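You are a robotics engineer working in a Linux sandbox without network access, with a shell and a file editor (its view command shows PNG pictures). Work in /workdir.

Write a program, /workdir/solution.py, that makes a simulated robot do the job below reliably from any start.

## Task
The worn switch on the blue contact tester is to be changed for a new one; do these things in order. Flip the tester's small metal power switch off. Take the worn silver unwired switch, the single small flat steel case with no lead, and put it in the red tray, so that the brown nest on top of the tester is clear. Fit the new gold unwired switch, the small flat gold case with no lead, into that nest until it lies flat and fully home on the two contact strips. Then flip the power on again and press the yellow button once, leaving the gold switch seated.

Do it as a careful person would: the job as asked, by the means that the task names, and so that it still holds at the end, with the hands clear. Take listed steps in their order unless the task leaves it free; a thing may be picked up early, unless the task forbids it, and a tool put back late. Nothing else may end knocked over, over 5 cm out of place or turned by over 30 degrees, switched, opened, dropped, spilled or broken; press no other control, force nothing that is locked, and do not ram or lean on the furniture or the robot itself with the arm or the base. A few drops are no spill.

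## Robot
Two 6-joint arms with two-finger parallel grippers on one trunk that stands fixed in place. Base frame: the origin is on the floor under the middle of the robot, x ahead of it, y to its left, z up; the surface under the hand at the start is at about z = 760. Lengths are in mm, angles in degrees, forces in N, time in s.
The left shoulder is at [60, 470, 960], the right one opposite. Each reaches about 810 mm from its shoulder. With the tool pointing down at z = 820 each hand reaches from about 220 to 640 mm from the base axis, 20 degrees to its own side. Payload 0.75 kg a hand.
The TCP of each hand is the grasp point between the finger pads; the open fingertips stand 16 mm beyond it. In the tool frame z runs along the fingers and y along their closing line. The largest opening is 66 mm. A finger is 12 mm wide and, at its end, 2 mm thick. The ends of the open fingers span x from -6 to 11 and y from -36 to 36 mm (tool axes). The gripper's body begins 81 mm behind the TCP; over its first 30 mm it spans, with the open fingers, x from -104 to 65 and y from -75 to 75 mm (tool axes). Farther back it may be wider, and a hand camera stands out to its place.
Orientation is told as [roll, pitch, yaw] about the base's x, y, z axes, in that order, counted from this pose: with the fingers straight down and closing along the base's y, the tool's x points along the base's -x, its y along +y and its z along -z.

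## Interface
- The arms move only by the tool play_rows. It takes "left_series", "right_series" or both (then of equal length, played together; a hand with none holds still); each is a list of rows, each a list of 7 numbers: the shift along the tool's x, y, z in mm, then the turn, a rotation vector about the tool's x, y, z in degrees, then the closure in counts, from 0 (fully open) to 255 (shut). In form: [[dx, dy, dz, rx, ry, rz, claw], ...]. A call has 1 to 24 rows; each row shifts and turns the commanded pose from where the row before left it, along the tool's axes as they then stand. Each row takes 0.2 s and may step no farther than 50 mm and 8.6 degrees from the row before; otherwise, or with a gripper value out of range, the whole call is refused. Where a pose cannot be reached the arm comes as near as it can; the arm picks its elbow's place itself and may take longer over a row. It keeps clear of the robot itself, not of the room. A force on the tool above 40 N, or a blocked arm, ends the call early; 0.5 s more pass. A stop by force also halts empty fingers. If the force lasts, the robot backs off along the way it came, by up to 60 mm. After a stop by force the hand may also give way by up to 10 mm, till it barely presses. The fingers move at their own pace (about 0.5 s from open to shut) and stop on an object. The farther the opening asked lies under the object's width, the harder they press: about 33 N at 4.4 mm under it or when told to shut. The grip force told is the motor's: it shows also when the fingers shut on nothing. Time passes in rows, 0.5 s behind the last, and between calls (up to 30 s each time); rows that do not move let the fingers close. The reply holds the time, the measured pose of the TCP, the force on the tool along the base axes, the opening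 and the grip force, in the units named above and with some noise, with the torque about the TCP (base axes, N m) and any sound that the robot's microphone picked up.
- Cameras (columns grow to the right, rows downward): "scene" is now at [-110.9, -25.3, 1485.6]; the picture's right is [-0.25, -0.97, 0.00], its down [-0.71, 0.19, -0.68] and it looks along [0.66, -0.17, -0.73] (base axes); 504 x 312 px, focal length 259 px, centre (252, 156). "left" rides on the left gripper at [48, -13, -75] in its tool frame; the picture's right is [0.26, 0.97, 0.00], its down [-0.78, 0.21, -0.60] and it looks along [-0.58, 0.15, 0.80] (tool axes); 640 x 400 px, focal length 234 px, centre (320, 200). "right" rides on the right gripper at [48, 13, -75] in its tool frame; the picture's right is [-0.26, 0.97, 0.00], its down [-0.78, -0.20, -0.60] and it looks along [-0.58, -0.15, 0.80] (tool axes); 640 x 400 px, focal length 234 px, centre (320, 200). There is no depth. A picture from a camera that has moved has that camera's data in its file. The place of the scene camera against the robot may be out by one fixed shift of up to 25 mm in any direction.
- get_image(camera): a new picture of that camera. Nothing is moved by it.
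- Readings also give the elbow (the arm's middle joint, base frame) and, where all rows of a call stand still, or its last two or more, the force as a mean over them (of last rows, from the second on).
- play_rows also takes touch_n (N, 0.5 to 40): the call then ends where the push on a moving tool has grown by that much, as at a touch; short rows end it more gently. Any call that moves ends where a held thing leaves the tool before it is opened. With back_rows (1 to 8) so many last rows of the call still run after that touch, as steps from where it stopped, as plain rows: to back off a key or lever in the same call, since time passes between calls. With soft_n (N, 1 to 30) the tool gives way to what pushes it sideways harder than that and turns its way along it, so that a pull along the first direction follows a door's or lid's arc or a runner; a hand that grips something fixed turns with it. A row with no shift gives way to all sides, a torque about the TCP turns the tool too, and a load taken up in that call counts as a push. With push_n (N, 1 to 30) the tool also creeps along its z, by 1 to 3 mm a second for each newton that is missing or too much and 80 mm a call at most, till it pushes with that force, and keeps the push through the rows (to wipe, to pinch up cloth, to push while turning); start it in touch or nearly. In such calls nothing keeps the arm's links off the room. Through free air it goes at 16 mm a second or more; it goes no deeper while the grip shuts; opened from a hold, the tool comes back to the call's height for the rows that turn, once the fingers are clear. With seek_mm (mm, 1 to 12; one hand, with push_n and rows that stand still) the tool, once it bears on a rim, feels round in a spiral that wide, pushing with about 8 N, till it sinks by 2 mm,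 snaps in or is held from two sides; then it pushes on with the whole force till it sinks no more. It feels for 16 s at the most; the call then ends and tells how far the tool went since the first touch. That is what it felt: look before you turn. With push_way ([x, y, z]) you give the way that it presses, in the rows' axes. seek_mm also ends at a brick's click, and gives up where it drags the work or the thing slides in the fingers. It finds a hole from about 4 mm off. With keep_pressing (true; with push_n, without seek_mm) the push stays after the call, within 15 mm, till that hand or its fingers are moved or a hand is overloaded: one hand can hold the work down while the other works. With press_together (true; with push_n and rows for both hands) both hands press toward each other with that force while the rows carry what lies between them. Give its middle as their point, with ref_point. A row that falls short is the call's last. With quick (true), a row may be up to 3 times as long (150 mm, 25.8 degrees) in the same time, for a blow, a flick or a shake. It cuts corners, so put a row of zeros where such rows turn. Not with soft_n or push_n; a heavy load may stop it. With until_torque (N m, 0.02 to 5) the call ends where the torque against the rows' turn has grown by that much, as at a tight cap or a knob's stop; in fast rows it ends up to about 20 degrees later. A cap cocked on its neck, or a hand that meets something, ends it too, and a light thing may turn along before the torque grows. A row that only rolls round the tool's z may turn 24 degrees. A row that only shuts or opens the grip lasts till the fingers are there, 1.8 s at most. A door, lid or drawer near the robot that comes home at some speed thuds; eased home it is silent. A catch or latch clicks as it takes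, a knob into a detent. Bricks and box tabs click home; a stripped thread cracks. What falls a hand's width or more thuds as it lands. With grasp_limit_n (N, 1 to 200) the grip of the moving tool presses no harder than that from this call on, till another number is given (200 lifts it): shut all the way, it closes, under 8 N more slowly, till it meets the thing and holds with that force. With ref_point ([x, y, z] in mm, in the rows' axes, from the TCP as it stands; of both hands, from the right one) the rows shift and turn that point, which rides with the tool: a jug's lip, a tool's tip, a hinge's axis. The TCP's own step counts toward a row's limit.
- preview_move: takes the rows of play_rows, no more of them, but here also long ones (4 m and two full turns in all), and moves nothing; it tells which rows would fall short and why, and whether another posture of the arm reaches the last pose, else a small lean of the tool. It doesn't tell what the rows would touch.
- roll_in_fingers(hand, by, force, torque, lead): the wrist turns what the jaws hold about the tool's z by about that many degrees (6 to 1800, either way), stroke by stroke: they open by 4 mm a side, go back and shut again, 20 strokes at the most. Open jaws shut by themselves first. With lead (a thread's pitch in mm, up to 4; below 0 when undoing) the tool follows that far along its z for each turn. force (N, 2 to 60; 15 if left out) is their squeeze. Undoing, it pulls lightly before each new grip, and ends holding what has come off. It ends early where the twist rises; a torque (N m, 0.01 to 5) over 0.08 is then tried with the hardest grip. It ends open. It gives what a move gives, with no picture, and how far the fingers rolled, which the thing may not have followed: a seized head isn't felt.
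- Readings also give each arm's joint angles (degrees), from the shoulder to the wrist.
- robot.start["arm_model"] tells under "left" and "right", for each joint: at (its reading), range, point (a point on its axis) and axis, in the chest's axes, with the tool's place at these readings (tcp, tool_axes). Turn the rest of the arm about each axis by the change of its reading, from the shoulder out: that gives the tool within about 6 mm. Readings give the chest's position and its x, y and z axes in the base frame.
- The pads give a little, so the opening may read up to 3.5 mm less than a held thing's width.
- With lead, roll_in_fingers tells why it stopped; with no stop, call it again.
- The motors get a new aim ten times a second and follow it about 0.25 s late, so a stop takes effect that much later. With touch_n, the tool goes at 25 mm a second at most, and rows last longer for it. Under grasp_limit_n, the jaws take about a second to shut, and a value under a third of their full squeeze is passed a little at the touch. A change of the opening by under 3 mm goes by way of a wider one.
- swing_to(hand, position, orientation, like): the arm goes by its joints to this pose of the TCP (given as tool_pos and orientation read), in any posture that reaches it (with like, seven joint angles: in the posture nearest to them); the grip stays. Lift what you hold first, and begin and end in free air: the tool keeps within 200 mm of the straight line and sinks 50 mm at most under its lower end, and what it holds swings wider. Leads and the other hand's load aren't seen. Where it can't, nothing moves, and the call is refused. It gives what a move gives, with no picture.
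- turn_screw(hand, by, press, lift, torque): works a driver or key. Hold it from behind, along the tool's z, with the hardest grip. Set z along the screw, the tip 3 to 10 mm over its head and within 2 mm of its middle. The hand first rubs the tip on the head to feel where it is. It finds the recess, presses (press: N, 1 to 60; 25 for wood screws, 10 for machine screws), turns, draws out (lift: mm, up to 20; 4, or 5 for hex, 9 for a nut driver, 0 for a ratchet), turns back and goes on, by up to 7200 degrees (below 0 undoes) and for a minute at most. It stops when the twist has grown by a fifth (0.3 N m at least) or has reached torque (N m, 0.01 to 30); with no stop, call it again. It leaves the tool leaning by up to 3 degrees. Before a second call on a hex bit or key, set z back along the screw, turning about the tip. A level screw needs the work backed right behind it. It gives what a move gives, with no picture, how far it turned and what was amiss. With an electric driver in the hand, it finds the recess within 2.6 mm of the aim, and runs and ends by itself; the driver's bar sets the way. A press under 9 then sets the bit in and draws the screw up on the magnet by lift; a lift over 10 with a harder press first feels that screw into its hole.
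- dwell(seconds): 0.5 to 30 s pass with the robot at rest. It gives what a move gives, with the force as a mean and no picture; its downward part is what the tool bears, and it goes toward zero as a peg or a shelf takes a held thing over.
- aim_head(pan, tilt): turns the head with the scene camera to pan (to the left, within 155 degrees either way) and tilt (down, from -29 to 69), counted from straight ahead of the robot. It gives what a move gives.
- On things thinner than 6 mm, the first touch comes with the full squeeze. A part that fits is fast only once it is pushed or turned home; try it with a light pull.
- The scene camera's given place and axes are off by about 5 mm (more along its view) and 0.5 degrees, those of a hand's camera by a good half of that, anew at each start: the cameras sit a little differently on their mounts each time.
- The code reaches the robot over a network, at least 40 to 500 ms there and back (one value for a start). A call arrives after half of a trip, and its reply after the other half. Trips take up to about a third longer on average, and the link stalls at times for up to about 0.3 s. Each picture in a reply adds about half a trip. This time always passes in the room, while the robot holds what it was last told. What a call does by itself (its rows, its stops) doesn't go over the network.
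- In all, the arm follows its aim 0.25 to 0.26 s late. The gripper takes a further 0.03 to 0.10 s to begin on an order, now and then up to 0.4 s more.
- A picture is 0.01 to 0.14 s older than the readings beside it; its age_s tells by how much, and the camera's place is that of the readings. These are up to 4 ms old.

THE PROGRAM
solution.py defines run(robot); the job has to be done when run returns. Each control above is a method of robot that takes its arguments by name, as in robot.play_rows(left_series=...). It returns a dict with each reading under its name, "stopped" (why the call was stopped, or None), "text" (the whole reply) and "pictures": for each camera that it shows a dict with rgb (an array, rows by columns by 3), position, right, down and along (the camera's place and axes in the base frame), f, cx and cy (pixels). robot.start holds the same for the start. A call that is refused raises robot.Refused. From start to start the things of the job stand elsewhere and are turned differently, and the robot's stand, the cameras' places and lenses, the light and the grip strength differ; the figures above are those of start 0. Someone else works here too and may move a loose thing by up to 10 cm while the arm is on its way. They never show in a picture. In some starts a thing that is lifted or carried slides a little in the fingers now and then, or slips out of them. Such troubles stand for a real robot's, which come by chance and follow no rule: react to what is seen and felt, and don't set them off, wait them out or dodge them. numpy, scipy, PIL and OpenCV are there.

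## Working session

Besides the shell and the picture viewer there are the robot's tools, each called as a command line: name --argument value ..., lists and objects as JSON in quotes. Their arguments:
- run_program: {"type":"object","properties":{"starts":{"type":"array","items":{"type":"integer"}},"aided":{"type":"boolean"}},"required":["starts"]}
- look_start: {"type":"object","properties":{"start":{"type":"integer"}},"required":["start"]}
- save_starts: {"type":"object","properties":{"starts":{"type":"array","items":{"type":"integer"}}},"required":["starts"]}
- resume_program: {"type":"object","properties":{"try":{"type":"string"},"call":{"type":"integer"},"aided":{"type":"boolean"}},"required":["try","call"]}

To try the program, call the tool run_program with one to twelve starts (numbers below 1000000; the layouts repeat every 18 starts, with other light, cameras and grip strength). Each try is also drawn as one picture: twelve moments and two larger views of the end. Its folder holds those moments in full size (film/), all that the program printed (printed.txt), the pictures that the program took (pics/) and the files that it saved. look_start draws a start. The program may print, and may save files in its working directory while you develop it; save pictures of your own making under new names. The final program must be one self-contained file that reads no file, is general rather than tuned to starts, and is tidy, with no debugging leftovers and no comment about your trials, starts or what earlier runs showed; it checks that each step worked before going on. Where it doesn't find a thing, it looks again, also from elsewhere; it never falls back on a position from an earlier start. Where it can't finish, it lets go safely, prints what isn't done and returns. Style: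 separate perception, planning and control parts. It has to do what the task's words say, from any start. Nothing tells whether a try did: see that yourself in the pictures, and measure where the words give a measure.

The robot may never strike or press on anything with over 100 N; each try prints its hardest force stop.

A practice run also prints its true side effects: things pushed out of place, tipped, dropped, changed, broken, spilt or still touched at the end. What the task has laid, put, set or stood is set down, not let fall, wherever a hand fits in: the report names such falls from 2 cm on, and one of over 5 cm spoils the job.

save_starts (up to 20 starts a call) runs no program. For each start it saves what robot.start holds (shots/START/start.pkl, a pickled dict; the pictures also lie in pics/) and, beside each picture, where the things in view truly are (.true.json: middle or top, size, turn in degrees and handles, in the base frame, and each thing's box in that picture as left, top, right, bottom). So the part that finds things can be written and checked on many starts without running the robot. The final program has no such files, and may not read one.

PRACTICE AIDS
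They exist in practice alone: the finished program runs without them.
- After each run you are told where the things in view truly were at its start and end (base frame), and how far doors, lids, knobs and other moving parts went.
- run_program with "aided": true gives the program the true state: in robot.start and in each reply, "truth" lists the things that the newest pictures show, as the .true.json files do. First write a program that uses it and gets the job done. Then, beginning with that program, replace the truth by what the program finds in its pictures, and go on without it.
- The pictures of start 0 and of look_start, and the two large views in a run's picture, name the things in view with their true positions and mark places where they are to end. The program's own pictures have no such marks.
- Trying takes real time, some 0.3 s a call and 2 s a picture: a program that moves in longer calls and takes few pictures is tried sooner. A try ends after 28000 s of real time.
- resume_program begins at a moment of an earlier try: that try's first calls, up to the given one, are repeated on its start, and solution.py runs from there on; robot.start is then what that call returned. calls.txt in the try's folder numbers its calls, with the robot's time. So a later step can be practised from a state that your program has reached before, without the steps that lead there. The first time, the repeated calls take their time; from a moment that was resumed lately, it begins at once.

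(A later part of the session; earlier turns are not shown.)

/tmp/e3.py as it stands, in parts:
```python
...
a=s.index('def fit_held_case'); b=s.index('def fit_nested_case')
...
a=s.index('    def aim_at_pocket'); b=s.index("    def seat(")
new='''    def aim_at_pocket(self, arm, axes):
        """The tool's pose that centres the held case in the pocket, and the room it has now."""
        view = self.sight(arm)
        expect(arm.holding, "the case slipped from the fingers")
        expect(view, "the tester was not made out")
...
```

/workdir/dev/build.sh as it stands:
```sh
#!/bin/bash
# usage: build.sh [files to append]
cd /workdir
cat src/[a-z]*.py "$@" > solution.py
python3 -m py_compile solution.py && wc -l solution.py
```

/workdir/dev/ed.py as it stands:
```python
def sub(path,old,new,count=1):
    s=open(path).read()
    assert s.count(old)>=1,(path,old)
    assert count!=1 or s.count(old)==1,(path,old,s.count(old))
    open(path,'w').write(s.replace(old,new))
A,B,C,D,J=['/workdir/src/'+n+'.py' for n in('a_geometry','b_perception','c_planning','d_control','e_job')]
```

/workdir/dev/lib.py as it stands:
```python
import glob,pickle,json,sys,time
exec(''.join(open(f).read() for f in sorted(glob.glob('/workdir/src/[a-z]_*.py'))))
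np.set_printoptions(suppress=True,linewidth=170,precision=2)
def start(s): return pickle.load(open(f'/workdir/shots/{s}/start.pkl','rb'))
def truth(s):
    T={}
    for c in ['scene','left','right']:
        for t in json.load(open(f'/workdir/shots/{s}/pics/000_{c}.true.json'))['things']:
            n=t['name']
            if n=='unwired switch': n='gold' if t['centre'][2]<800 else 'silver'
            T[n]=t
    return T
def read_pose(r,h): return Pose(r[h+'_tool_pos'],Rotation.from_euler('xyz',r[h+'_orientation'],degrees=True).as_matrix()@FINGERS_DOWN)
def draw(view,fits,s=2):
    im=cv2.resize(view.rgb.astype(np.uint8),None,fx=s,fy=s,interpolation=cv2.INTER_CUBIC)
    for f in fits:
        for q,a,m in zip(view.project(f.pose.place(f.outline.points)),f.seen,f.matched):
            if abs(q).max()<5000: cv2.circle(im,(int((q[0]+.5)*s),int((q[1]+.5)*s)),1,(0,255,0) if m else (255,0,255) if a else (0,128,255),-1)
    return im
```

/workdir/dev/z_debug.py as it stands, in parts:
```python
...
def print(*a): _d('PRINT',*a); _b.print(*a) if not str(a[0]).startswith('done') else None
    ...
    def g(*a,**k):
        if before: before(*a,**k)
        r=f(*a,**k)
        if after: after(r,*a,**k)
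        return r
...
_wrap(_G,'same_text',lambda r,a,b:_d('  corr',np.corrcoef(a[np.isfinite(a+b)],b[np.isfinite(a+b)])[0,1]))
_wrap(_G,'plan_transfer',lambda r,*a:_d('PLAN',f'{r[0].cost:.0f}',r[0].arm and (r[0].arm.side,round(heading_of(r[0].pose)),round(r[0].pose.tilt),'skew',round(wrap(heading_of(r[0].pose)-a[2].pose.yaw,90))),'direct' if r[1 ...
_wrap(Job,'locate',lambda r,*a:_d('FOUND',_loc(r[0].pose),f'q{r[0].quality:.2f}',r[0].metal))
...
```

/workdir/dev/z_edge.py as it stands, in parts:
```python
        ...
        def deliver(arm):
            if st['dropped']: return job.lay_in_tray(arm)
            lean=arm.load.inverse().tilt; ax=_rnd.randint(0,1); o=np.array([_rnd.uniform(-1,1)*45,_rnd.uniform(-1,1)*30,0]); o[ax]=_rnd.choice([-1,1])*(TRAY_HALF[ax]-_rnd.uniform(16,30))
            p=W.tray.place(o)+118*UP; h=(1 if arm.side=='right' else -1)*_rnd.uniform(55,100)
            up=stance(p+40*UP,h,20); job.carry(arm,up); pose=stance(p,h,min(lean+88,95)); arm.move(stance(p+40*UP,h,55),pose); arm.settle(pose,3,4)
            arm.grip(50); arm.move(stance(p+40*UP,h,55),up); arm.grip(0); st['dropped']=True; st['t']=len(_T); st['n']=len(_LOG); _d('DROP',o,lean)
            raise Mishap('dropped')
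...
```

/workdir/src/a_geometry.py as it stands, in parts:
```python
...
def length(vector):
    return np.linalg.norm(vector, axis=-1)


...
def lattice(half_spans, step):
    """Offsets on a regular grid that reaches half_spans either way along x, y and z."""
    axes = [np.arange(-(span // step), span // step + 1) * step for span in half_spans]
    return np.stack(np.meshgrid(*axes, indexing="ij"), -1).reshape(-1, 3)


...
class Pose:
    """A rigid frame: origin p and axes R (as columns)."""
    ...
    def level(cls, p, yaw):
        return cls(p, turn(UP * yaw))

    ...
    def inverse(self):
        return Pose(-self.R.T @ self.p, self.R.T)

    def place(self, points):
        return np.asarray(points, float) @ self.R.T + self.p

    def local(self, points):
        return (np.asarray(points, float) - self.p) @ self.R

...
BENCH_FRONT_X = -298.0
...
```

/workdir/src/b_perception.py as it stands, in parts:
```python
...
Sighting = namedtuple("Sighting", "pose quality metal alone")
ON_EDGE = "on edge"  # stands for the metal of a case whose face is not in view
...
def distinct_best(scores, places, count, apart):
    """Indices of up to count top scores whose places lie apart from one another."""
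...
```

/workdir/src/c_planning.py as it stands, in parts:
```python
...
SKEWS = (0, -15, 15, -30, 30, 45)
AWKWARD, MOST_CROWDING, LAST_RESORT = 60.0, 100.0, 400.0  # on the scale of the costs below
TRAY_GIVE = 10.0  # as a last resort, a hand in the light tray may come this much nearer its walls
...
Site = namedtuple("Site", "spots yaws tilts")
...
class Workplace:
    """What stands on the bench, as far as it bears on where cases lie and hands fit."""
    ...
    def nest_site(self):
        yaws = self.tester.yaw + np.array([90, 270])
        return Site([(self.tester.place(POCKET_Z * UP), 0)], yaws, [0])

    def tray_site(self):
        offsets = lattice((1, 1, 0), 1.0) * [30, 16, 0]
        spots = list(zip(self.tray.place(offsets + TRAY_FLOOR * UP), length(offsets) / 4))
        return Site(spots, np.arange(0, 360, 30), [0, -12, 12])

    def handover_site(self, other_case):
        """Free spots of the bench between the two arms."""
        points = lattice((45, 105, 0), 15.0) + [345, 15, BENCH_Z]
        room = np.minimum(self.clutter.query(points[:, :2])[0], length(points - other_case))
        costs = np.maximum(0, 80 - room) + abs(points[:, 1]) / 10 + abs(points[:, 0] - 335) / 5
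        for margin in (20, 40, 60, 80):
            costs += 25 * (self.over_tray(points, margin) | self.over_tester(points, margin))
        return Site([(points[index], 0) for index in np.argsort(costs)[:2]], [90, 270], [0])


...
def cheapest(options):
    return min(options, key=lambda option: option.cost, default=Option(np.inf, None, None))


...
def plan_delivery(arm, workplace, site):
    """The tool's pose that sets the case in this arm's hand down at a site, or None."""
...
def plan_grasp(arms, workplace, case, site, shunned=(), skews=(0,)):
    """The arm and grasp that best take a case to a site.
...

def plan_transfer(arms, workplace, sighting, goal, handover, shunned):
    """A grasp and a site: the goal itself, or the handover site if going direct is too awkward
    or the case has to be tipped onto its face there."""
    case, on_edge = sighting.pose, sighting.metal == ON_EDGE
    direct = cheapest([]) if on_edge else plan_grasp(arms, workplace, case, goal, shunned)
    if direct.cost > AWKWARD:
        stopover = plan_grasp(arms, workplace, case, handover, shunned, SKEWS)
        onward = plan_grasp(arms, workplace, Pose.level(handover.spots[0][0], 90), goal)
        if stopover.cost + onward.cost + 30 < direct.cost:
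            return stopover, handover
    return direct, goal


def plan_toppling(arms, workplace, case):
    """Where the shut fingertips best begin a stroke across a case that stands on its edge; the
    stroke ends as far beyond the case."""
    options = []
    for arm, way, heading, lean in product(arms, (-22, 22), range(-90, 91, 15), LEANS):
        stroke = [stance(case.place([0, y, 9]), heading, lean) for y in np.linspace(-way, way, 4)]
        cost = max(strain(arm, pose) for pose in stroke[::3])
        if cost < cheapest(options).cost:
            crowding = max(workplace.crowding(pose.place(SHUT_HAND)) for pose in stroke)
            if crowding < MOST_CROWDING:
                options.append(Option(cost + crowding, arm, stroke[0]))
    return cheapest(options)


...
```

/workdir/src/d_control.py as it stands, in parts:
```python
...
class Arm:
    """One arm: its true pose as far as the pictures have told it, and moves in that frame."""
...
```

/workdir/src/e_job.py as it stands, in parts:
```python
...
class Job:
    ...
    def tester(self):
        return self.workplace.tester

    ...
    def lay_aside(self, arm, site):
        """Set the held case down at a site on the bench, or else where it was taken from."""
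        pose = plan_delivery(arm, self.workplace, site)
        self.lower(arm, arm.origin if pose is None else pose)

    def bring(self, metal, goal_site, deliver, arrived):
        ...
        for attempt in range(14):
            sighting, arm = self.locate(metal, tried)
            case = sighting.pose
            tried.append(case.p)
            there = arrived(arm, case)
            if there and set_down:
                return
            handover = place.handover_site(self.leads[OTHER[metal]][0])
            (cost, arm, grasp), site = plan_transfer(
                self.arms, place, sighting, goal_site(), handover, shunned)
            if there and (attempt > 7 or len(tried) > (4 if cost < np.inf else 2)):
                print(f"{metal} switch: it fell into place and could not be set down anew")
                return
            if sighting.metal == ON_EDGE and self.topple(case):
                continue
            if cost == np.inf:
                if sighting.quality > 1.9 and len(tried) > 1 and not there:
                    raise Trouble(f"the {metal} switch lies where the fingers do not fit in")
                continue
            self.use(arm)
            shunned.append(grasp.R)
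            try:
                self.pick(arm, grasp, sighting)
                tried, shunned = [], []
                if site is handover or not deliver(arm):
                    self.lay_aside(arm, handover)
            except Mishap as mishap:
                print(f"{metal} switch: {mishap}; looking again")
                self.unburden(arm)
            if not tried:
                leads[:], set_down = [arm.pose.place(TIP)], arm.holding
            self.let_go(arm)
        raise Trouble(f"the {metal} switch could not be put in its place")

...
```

```bash
cd /workdir; cat > /tmp/e.py <<'E'
exec(open('/workdir/dev/ed.py').read())
sub(C,'''        """Free spots of the bench between the two arms."""
''','''        """A few free spots of the bench between the two arms, well apart from one another."""
''')
sub(C,'''        return Site([(points[index], 0) for index in np.argsort(costs)[:2]], [90, 270], [0])
''','''        best = distinct_best(-costs, points, 5, 40.0)
        return Site(list(zip(points[best], costs[best])), [90, 270], [0])
''')
s=open(C).read()
i=s.index('def plan_transfer'); j=s.index('def plan_toppling')
s=s[:i]+'''def plan_transfer(arms, workplace, sighting, goal, handover, shunned):
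    """A grasp, and the spot of the handover site (or None) where the case is to stop over because
    going direct is too awkward or it has to be tipped onto its face there."""
    case, on_edge = sighting.pose, sighting.metal == ON_EDGE
    direct = cheapest([]) if on_edge else plan_grasp(arms, workplace, case, goal, shunned)
    detours = []
    for spot, cost in handover.spots if direct.cost > AWKWARD else []:
        onward = DETOUR + plan_grasp(arms, workplace, Pose.level(spot, 90), goal).cost
        if onward < direct.cost and length((spot - case.p)[:2]) > 20:
            stopover = handover._replace(spots=[(spot, 0)])
            grasp = plan_grasp(arms, workplace, case, stopover, shunned, SKEWS)
            if grasp.cost + onward < direct.cost:
                detours.append((cost + grasp.cost + onward, grasp, stopover))
    return min(detours, key=lambda detour: detour[0])[1:] if detours else (direct, None)


'''+s[j:]
s=s.replace('''AWKWARD, MOST_CROWDING, LAST_RESORT = 60.0, 100.0, 400.0  # on the scale of the costs below''','''DETOUR, AWKWARD, MOST_CROWDING, LAST_RESORT = 30.0, 60.0, 100.0, 400.0  # on the costs' scale''')
open(C,'w').write(s)
sub(J,'''            (cost, arm, grasp), site = plan_transfer(''','''            (cost, arm, grasp), stopover = plan_transfer(''')
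sub(J,'''                if site is handover or not deliver(arm):
                    self.lay_aside(arm, handover)
''','''                if stopover or not deliver(arm):
                    self.lay_aside(arm, stopover or handover)
''')
sub('/workdir/dev/z_debug.py',"""'direct' if r[1] is a[3] else 'handover'))""","""r[1] and a[1].tester.local(r[1].spots[0][0]),'direct' if r[1] is None else 'handover'))""")
E
python3 /tmp/e.py; cat dev/mock.py | head -40; grep -v '   move\|  grip\|fingers\|  correct\|  odd\|cases' runs/048_start1086/trace.txt | cut -c1-170 | sed -n '/put the silver/,$p' | head -130
```

```text
import sys,pickle,numpy as np,runpy,os
from scipy.spatial.transform import Rotation as Rot
G=runpy.run_path('/workdir/solution.py'); Pose=G['Pose']
class Mock:
    class Refused(Exception): pass
    def __init__(s,n):
        s.start=pickle.load(open(f'/workdir/shots/{n}/start.pkl','rb')); s.r=dict(s.start); s.r['text']=''
        s.A={h:G['Arm'](s,h) for h in('left','right')}; s.P={h:s.A[h].reading for h in s.A}
        s.M={h:s.P[h].inverse()@G['camera_pose'](s.start['pictures'][h]) for h in s.A}
    def play_rows(s,**k):
        for h in s.A:
            for row in k.get(h+'_series',[]):
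                assert np.linalg.norm(row[:3])<=50 and np.linalg.norm(row[3:6])<=8.6
                s.P[h]=s.P[h]@Pose(row[:3],G['turn'](row[3:6])); s.r[h+'_width']=66*(1-row[6]/255)
            s.r[h+'_tool_pos']=s.P[h].p; s.r[h+'_orientation']=Rot.from_matrix(s.P[h].R@G['FINGERS_DOWN']).as_euler('xyz',degrees=True)
            q=s.A[h].chain.posture(s.P[h])
            if q is not None: s.r[h+'_joint angles']=np.insert(q,2,0)
        return dict(s.r)
    def dwell(s,**k): return dict(s.r)
    def aim_head(s,**k): return dict(s.r)
    def get_image(s,camera):
        p=dict(s.start['pictures'][camera])
        if camera in s.A:
            c=s.P[camera]@s.M[camera]; p.update(position=c.p,right=c.R[:,0],down=c.R[:,1],along=c.R[:,2],rgb=p['rgb']*0)
        return {'pictures':{camera:p}}
os.chdir('/tmp'); G['run'](Mock(int(sys.argv[1])))
PRINT done: put the silver switch in the red tray
  leads [[-235.0, -57.0], [32.0, 168.0], [10.0, 163.0]]
LOCATE gold
 look#24 r tip[-280.2  -46.3   40.8] h0 l0 w66.0
FOUND [-236.7  -50.2  -72. ] y165.9 t0.0 q1.96 gold
PLAN 107 ('left', -106, 24, 'skew', 0) direct
PICK
 look#25 l tip[-235.4  -46.6  -47.2] h-106 l23 w48.0
 look#26 l tip[-236.5  -45.6  -57.4] h-105 l23 w48.0
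  touch 0.2970041795705356
SEAT
 look#27 l tip[-0.5  1.9 27.9] h-2 l23 w22.9
  held [ 5.4  0.  21.8] -> [ 8.1  0.  21.8] [0. 0. 0.]  [-4.1  1.4 20.8] y90.1 t1.6 
 look#28 l tip[ 2.9  0.9 14.7] h-1 l23 w22.9
  held [ 8.1  0.  21.8] -> [ 7.9  0.  21.8] [0. 0. 0.]  [0.5 0.8 7.2] y90.2 t1.5 
  touch 0.2004638428505814
 look#29 l tip[2.4 0.7 5.5] h-2 l24 w22.9
  held [ 7.9  0.  21.8] -> [ 7.4  0.  21.8] [0. 0. 0.]  [ 1.1  0.7 -1.6] y89.9 t1.4 
LET_GO
  leads [[3.0, 1.0]]
LOCATE gold
 look#30 l tip[-70.    5.   73.1] h-15 l20 w65.8
 look#31 l tip[-9.8 20.9 66. ] h-30 l20 w65.8
FOUND [ 2.2  0.5 -2. ] y-90.8 t0.0 q1.89 gold
GOLD_IS_SEATED
 look#32 l tip[-45.7   4.2  46.4] h-15 l20 w65.8
 look#33 l tip[-39.9  24.5  44.2] h-45 l20 w65.8
 look#34 l tip[-45.4   2.4  47.6] h-15 l20 w65.8
  nested [ 2.5  0.5 -2. ] y90.0 t0.0 1.14
  nested [-2.5  1.  -1.4] y86.1 t10.0 0.81
  nested [ 2.  -2.5 -1. ] y94.0 t5.0 0.83
  nested [ 4.   0.5 -1.4] y90.0 t10.0 1.19
  nested [ 0.5  2.5 -1. ] y98.0 t5.0 1.05
  seated room -0.12 
PLAN 100 ('left', -2, 32, 'skew', 0) direct
PICK
 look#35 l tip[ 2.7  0.7 31.2] h-2 l32 w47.9
 look#36 l tip[ 2.5  2.2 13. ] h-1 l32 w47.9
SEAT
 look#37 l tip[ 1.5  1.2 29.4] h-1 l32 w22.9
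  held [ 8.7  0.  22.3] -> [ 7.9  0.  22.3] [0. 0. 0.]  [ 0.6  1.4 21.2] y90.3 t0.7 
 look#38 l tip[ 1.2  0.2 16.1] h-2 l32 w22.9
  held [ 7.9  0.  22.3] -> [ 8.4  0.  22.3] [0. 0. 0.]  [-0.  -0.1  8. ] y89.4 t0.5 
  touch 0.2059042713275403
 look#39 l tip[ 3.  -1.1  5.8] h-2 l33 w22.9
  held [ 8.4  0.  22.3] -> [ 8.2  0.  22.3] [0. 0. 0.]  [ 1.7 -1.  -2.4] y89.9 t0.4 
LET_GO
  leads [[3.0, -1.0]]
LOCATE gold
 look#40 l tip[-71.3   5.5  67.2] h-15 l19 w65.8
 look#41 l tip[-9.6 23.3 60.8] h-30 l20 w65.8
FOUND [ 0.2 -1.1 -2. ] y89.0 t0.0 q1.80 gold
GOLD_IS_SEATED
 look#42 l tip[-45.6   5.9  44.2] h-15 l20 w65.8
 look#43 l tip[-40.6  26.5  42.7] h-45 l19 w65.8
 look#44 l tip[-46.7   3.4  44.8] h-16 l20 w65.8
  nested [ 0.5 -1.  -2. ] y90.0 t0.0 1.15
  nested [-2.5 -1.  -1.4] y90.0 t10.0 0.83
  nested [-0.5 -2.5 -1. ] y82.0 t5.0 1.01
  nested [ 3.5 -1.  -1.4] y90.0 t10.0 1.20
  nested [ 3.   2.5 -1. ] y98.0 t5.0 0.83
  seated room -0.08 
PLAN 100 ('left', -3, 32, 'skew', 0) direct
PICK
 look#45 l tip[ 1.1 -1.7 32.8] h-3 l32 w47.9
 look#46 l tip[ 3.  -1.4 16.8] h-1 l32 w47.9
SEAT
 look#47 l tip[-2.1 -0.5 30.4] h-2 l32 w22.9
  held [ 5.5  0.  21.2] -> [ 4.   0.  21.2] [0. 0. 0.]  [ 0.  -0.  25.4] y89.8 t0.0 
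 look#48 l tip[-1.8 -0.1 13.5] h-2 l32 w22.9
  held [ 4.   0.  21.2] -> [ 4.7  0.  21.2] [0. 0. 0.]  [-0.5 -0.5  8.3] y90.1 t0.0 
  touch 0.30350517197928184
 look#49 l tip[-0.8 -0.4  3.3] h-2 l32 w22.9
  held [ 4.7  0.  21.2] -> [ 4.5  0.  21.2] [0. 0. 0.]  [ 0.5 -0.4 -1.8] y89.9 t0.3 
LET_GO
  leads [[-1.0, -0.0]]
LOCATE gold
 look#50 l tip[-73.6   2.8  73.1] h-15 l20 w66.0
FOUND [ 5.1 -1.1 -2. ] y89.5 t0.0 q1.85 gold
GOLD_IS_SEATED
 look#51 l tip[-45.6   1.7  49.9] h-15 l20 w66.0
 look#52 l tip[-39.1  25.8  42.8] h-45 l20 w66.0
 look#53 l tip[-44.5   2.6  45.1] h-15 l20 w66.0
  nested [ 3. -1. -2.] y98.0 t0.0 1.09
  nested [-2.5 -1.  -1.4] y90.0 t10.0 0.79
  nested [ 0.  -2.5 -1. ] y82.0 t5.0 0.97
  nested [ 4.  -1.  -1.4] y90.0 t10.0 1.16
  nested [ 1.   2.5 -1. ] y82.0 t5.0 0.84
  seated room -0.16 
PLAN 101 ('left', -2, 32, 'skew', 0) direct
PICK
 look#54 l tip[ 4.4 -0.8 30.4] h-2 l32 w48.0
 look#55 l tip[ 1.5  0.2 13.4] h-0 l32 w48.0
SEAT
 look#56 l tip[-0.4 -0.6 30.3] h-2 l32 w22.9
  held [ 6.   0.  20.5] -> [ 5.7  0.  20.5] [0. 0. 0.]  [-0.2 -0.3 24.8] y90.0 t0.2 
 look#57 l tip[-1.1 -0.3 15.2] h-2 l32 w22.9
  held [ 5.7  0.  20.5] -> [ 6.5  0.  20.5] [0. 0. 0.]  [-1.8 -0.6  9.8] y90.0 t0.7 
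  touch 0.5042484192442771
 look#58 l tip[ 2.  -0.7  3.7] h-2 l32 w22.9
  held [ 6.5  0.  20.5] -> [ 6.5  0.  20.5] [0. 0. 0.]  [ 1.5 -0.7 -2.1] y90.0 t0.6 
LET_GO
  leads [[2.0, -1.0]]
LOCATE gold
 look#59 l tip[-71.3   5.8  69.7] h-15 l20 w65.8
FOUND [ 0.3 -0.8 -2. ] y88.3 t0.0 q1.83 gold
GOLD_IS_SEATED
 look#60 l tip[-46.8   2.4  46.4] h-15 l20 w65.8
 look#61 l tip[-39.7  24.5  44.8] h-45 l20 w65.8
 look#62 l tip[-44.4   1.7  48.1] h-15 l20 w65.8
  nested [ 2. -1. -2.] y86.0 t0.0 1.12
  nested [-2.5 -0.5 -1.4] y90.0 t10.0 0.83
  nested [ 0.  -2.5 -1. ] y82.0 t5.0 0.98
  nested [ 4.  -0.5 -1.4] y90.0 t10.0 1.16
  nested [ 0.5  2.5 -1. ] y82.0 t5.0 0.89
  seated room -0.10 
PLAN 99 ('left', -3, 32, 'skew', 0) direct
PICK
 look#63 l tip[ 0.5 -0.4 32.9] h-3 l32 w47.9
 look#64 l tip[ 1.8 -1.  13.4] h-2 l32 w47.9
SEAT
 look#65 l tip[ 1.1  0.9 27.3] h-1 l32 w22.9
  held [ 7.   0.  21.3] -> [ 5.8  0.  21.3] [0. 0. 0.]  [ 1.6  0.9 21. ] y90.2 t0.6 
 look#66 l tip[-1.2  1.1 12.1] h-2 l32 w22.9
  held [ 5.8  0.  21.3] -> [ 6.   0.  21.3] [0. 0. 0.]  [-1.2  0.9  6.3] y89.8 t0.2 
  touch 0.16798744237644314
 look#67 l tip[ 2.5 -3.3  4.5] h-2 l33 w22.9
  held [ 6.   0.  21.3] -> [ 7.   0.  21.3] [0. 0. 0.]  [ 2.2 -3.2 -2.4] y89.3 t0.5 
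  touch 0.2996393466040672
 look#68 l tip[0.4 0.9 4.2] h-2 l32 w22.9
```

```bash
cd /workdir; cat > /tmp/e.py <<'E'
exec(open('/workdir/dev/ed.py').read())
sub(C,'''        best = distinct_best(-costs, points, 5, 40.0)
''','''        best = distinct_best(np.where(costs < costs.min() + 40, -costs, np.nan), points, 5, 30.0)
''')
E
python3 /tmp/e.py; cat > dev/t77.py <<'E'
exec(open('/workdir/dev/lib.py').read())
class R:
    def __init__(s,n): s.start=start(n)
rng=np.random.default_rng(int(sys.argv[1]))
old={}; exec(''.join(open(f).read() for f in sorted(glob.glob('/workdir/src_bak_041/[a-z]_*.py'))),old)
def T(n):
    out={}
    for m in [n]+[k for k in range(1000,1100) if k%18==n]:
        for k,v in truth(m).items(): out.setdefault(k,v)
    return out
for n in range(18):
    t=T(n); arms=[Arm(R(n),s) for s in('left','right')]
    shift=np.r_[rng.normal(size=2)*8,0]
    tester=Pose.level(np.r_[t['tester nest']['top'][:2],832]+shift,rng.normal()*2)
    tray=Pose.level(np.r_[t['parts tray']['centre'][:2],760]+shift,t['parts tray']['turn'] if 'turn' in t['parts tray'] else t['parts tray']['yaw'])
    p=start(n)['pictures']['scene']
    clutter=tester.place(lattice((150,140,0),10.)+[-60,310,0])
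    W=Workplace(tester,tray,clutter); WO=old['Workplace'](tester,tray,clutter)
    cases={m:Pose.level(np.array(t[m]['centre'])-[0,0,4]+shift+np.r_[rng.normal(size=2)*3,0],t[m].get('turn',t[m].get('yaw'))) for m in('silver','gold')}
    line=''
    for m,goal in(('silver',W.tray_site()),('gold',W.nest_site())):
        other=cases['gold'].p+np.r_[rng.normal(size=2)*6,0] if m=='silver' else tray.p
        for name in('old','new'):
            c=cases[m]; line+=f' |{m[0]} {name} '
            for k in range(4):
                s=Sighting(c,2,m,True); t0=time.time()
                if name=='new':
                    h=W.handover_site(other); (cost,arm,g),stop=plan_transfer(arms,W,s,goal,h,[])
                else:
                    h=WO.handover_site(other); (cost,arm,g),stop=old['plan_transfer'](arms,W,s,goal,h,[]); stop=stop if stop is h else None
                line+=f'{cost:.0f}{arm.side[0] if arm else "-"}'
                if not stop: break
                arm.load=g.inverse()@c; q=plan_delivery(arm,W,stop)@arm.load
                c=Pose.level(np.r_[q.p[:2]+rng.normal(size=2)*3,760],q.yaw); line+=f'({c.p[0]:.0f},{c.p[1]:.0f}) '
            if name=='new': line+=f' {time.time()-t0:.1f}s'
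    print(n,line,flush=True)
E
python3 -c "
exec(open('/workdir/dev/lib.py').read()); print(truth(0)['parts tray'])"; python3 dev/t77.py 0
```

```text
{'name': 'parts tray', 'centre': [320.0, -170.0, 780.0], 'size': [150.0, 120.0, 40.0], 'yaw': -90.0, 'tilt': 0, 'foot_top_z': [760.0, 800.0], 'box': [235, 79, 352, 181]}
0  |s old 32l(311,-17) 6r |s new 32l(300,-22) 6r 0.1s |g old 72l |g new 72l 0.2s
1  |s old 77r |s new 77r 1.4s |g old 104l |g new 104l 0.2s
2  |s old 43l |s new 43l 0.2s |g old 59l |g new 59l 0.0s
3  |s old 8l |s new 8l 0.1s |g old 55l |g new 55l 0.0s
4  |s old 7l |s new 7l 0.0s |g old 79l |g new 79l 0.2s
5  |s old 21l |s new 21l 0.1s |g old 55l |g new 55l 0.0s
6  |s old 75r |s new 75r 1.2s |g old 108l |g new 108l 0.2s
7  |s old 50l |s new 50l 0.2s |g old 59l |g new 59l 0.0s
8  |s old 41l(332,2) 6r |s new 41l(334,-2) 6r 0.1s |g old 115l |g new 115l 0.2s
9  |s old 17l(341,-4) 10r |s new 17l(332,3) 10r 0.2s |g old 64l |g new 64l 0.2s
10  |s old 55l |s new 55l 0.2s |g old 60l |g new 60l 0.0s
11  |s old 80l |s new 32l(302,48) 18r 0.2s |g old 73l |g new 73l 0.2s
12  |s old 17l(361,31) 24r |s new 18l(304,30) 10r 0.1s |g old 60l |g new 60l 0.2s
13  |s old 6l(346,44) 25r |s new 6l(294,30) 10r 0.1s |g old 57l |g new 57l 0.0s
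14  |s old 38l |s new 38l 0.2s |g old 59l |g new 59l 0.0s
15  |s old 64l(330,-4) 6r |s new 64l(335,3) 8r 0.1s |g old 96l |g new 96l 0.2s
16  |s old 43l |s new 43l 0.1s |g old 81l |g new 81l 0.2s
17  |s old 45l(331,-16) 6r |s new 45l(324,-34) 6r 0.1s |g old 95l |g new 95l 0.2s
```

```bash
cd /workdir; cat > /tmp/e.py <<'E'
exec(open('/workdir/dev/ed.py').read())
sub(C,'''        room = np.minimum(self.clutter.query(points[:, :2])[0], length(points - other_case))
''','''        room = np.min([self.clutter.query(points[:, :2])[0], length(points - other_case),
                       self.tester.local(points)[:, 0] - BENCH_FRONT_X], axis=0)
''')
E
python3 /tmp/e.py; for s in 1 2 3 4; do python3 dev/t77.py $s | grep '('; echo; done
```

```text
0  |s old 24l(316,0) 6r |s new 24l(302,-2) 7r 0.1s |g old 69l |g new 69l 0.2s
7  |s old 18l(314,26) 10r |s new 18l(300,29) 10r 0.2s |g old 63l |g new 63l 0.3s
8  |s old 44l(331,3) 6r |s new 44l(346,-0) 8r 0.2s |g old 7r(329,3) 96l |g new 10r(338,-0) 95l 0.3s
9  |s old 17l(342,-5) 7r |s new 17l(335,-0) 7r 0.1s |g old 61l |g new 61l 0.3s
11  |s old 69l |s new 23l(327,28) 13r 0.2s |g old 68l |g new 68l 0.1s
13  |s old 6l(331,27) 13r |s new 6l(333,13) 9r 0.1s |g old 58l |g new 58l 0.0s
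15  |s old 58l(330,-15) 6r |s new 58l(330,-14) 6r 0.1s |g old 98l |g new 98l 0.1s
17  |s old 56l(333,-8) 6r |s new 56l(330,-5) 6r 0.1s |g old 103l |g new 103l 0.1s

0  |s old 26l(313,-12) 6r |s new 26l(299,-16) 6r 0.1s |g old 72l |g new 72l 0.2s
8  |s old 39l(330,12) 8r |s new 39l(331,18) 9r 0.1s |g old 107l |g new 107l 0.1s
9  |s old 15l(328,-2) 7r |s new 15l(325,-1) 7r 0.1s |g old 59l |g new 59l 0.0s
13  |s old 6l(347,27) 18r |s new 6l(328,31) 15r 0.2s |g old 57l |g new 57l 0.0s
15  |s old 64l(326,-2) 6r |s new 64l(344,-21) 6r 0.1s |g old 101l |g new 101l 0.1s
17  |s old 38l(312,-15) 6r |s new 38l(314,-10) 6r 0.1s |g old 88l |g new 88l 0.2s

0  |s old 51l(355,106) 52r |s new 51l(299,-31) 6r 0.1s |g old 87l |g new 87l 0.2s
6  |s old 52l(348,9) 9r |s new 52l(344,16) 11r 0.2s |g old 107l |g new 107l 0.2s
8  |s old 53l(326,-2) 5r |s new 53l(344,16) 10r 0.2s |g old 132l |g new 132l 0.4s
9  |s old 17l(344,2) 7r |s new 17l(328,0) 7r 0.1s |g old 61l |g new 61l 0.2s
11  |s old 43l(336,29) 17r |s new 43l(332,30) 16r 0.2s |g old 82l |g new 82l 0.1s
13  |s old 6l(341,32) 19r |s new 6l(333,30) 16r 0.2s |g old 57l |g new 57l 0.0s
15  |s old 50l(329,0) 6r |s new 50l(333,3) 7r 0.1s |g old 87l |g new 87l 0.1s
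17  |s old 58l(343,-12) 6r |s new 58l(328,-18) 6r 0.1s |g old 107l |g new 107l 0.1s

0  |s old 103l |s new 32l(301,-14) 7r 0.1s |g old 70l |g new 70l 0.2s
1  |s old 121r |s new 62l(298,73) 25r 0.2s |g old 106l |g new 106l 0.2s
6  |s old 47l(334,28) 14r |s new 47l(341,21) 13r 0.1s |g old 111l |g new 111l 0.2s
8  |s old 46l(326,-2) 5r |s new 46l(326,-0) 5r 0.1s |g old 114l |g new 114l 0.2s
9  |s old 15l(333,2) 7r |s new 15l(331,2) 7r 0.1s |g old 60l |g new 60l 0.0s
11  |s old 88l |s new 35l(321,45) 21r 0.3s |g old 77l |g new 77l 0.2s
13  |s old 6l(330,30) 16r |s new 6l(327,14) 10r 0.1s |g old 57l |g new 57l 0.0s
15  |s old 53l(321,14) 9r |s new 53l(335,0) 7r 0.1s |g old 91l |g new 91l 0.2s
17  |s old 49l(344,-29) 6r |s new 49l(326,-14) 6r 0.1s |g old 101l |g new 101l 0.2s
```

```bash
cd /workdir; dev/build.sh; python3 dev/lint.py; cp solution.py solution_049_plain.py; dev/build.sh dev/z_debug.py
```

```text
1877 solution.py
1964 solution.py
```

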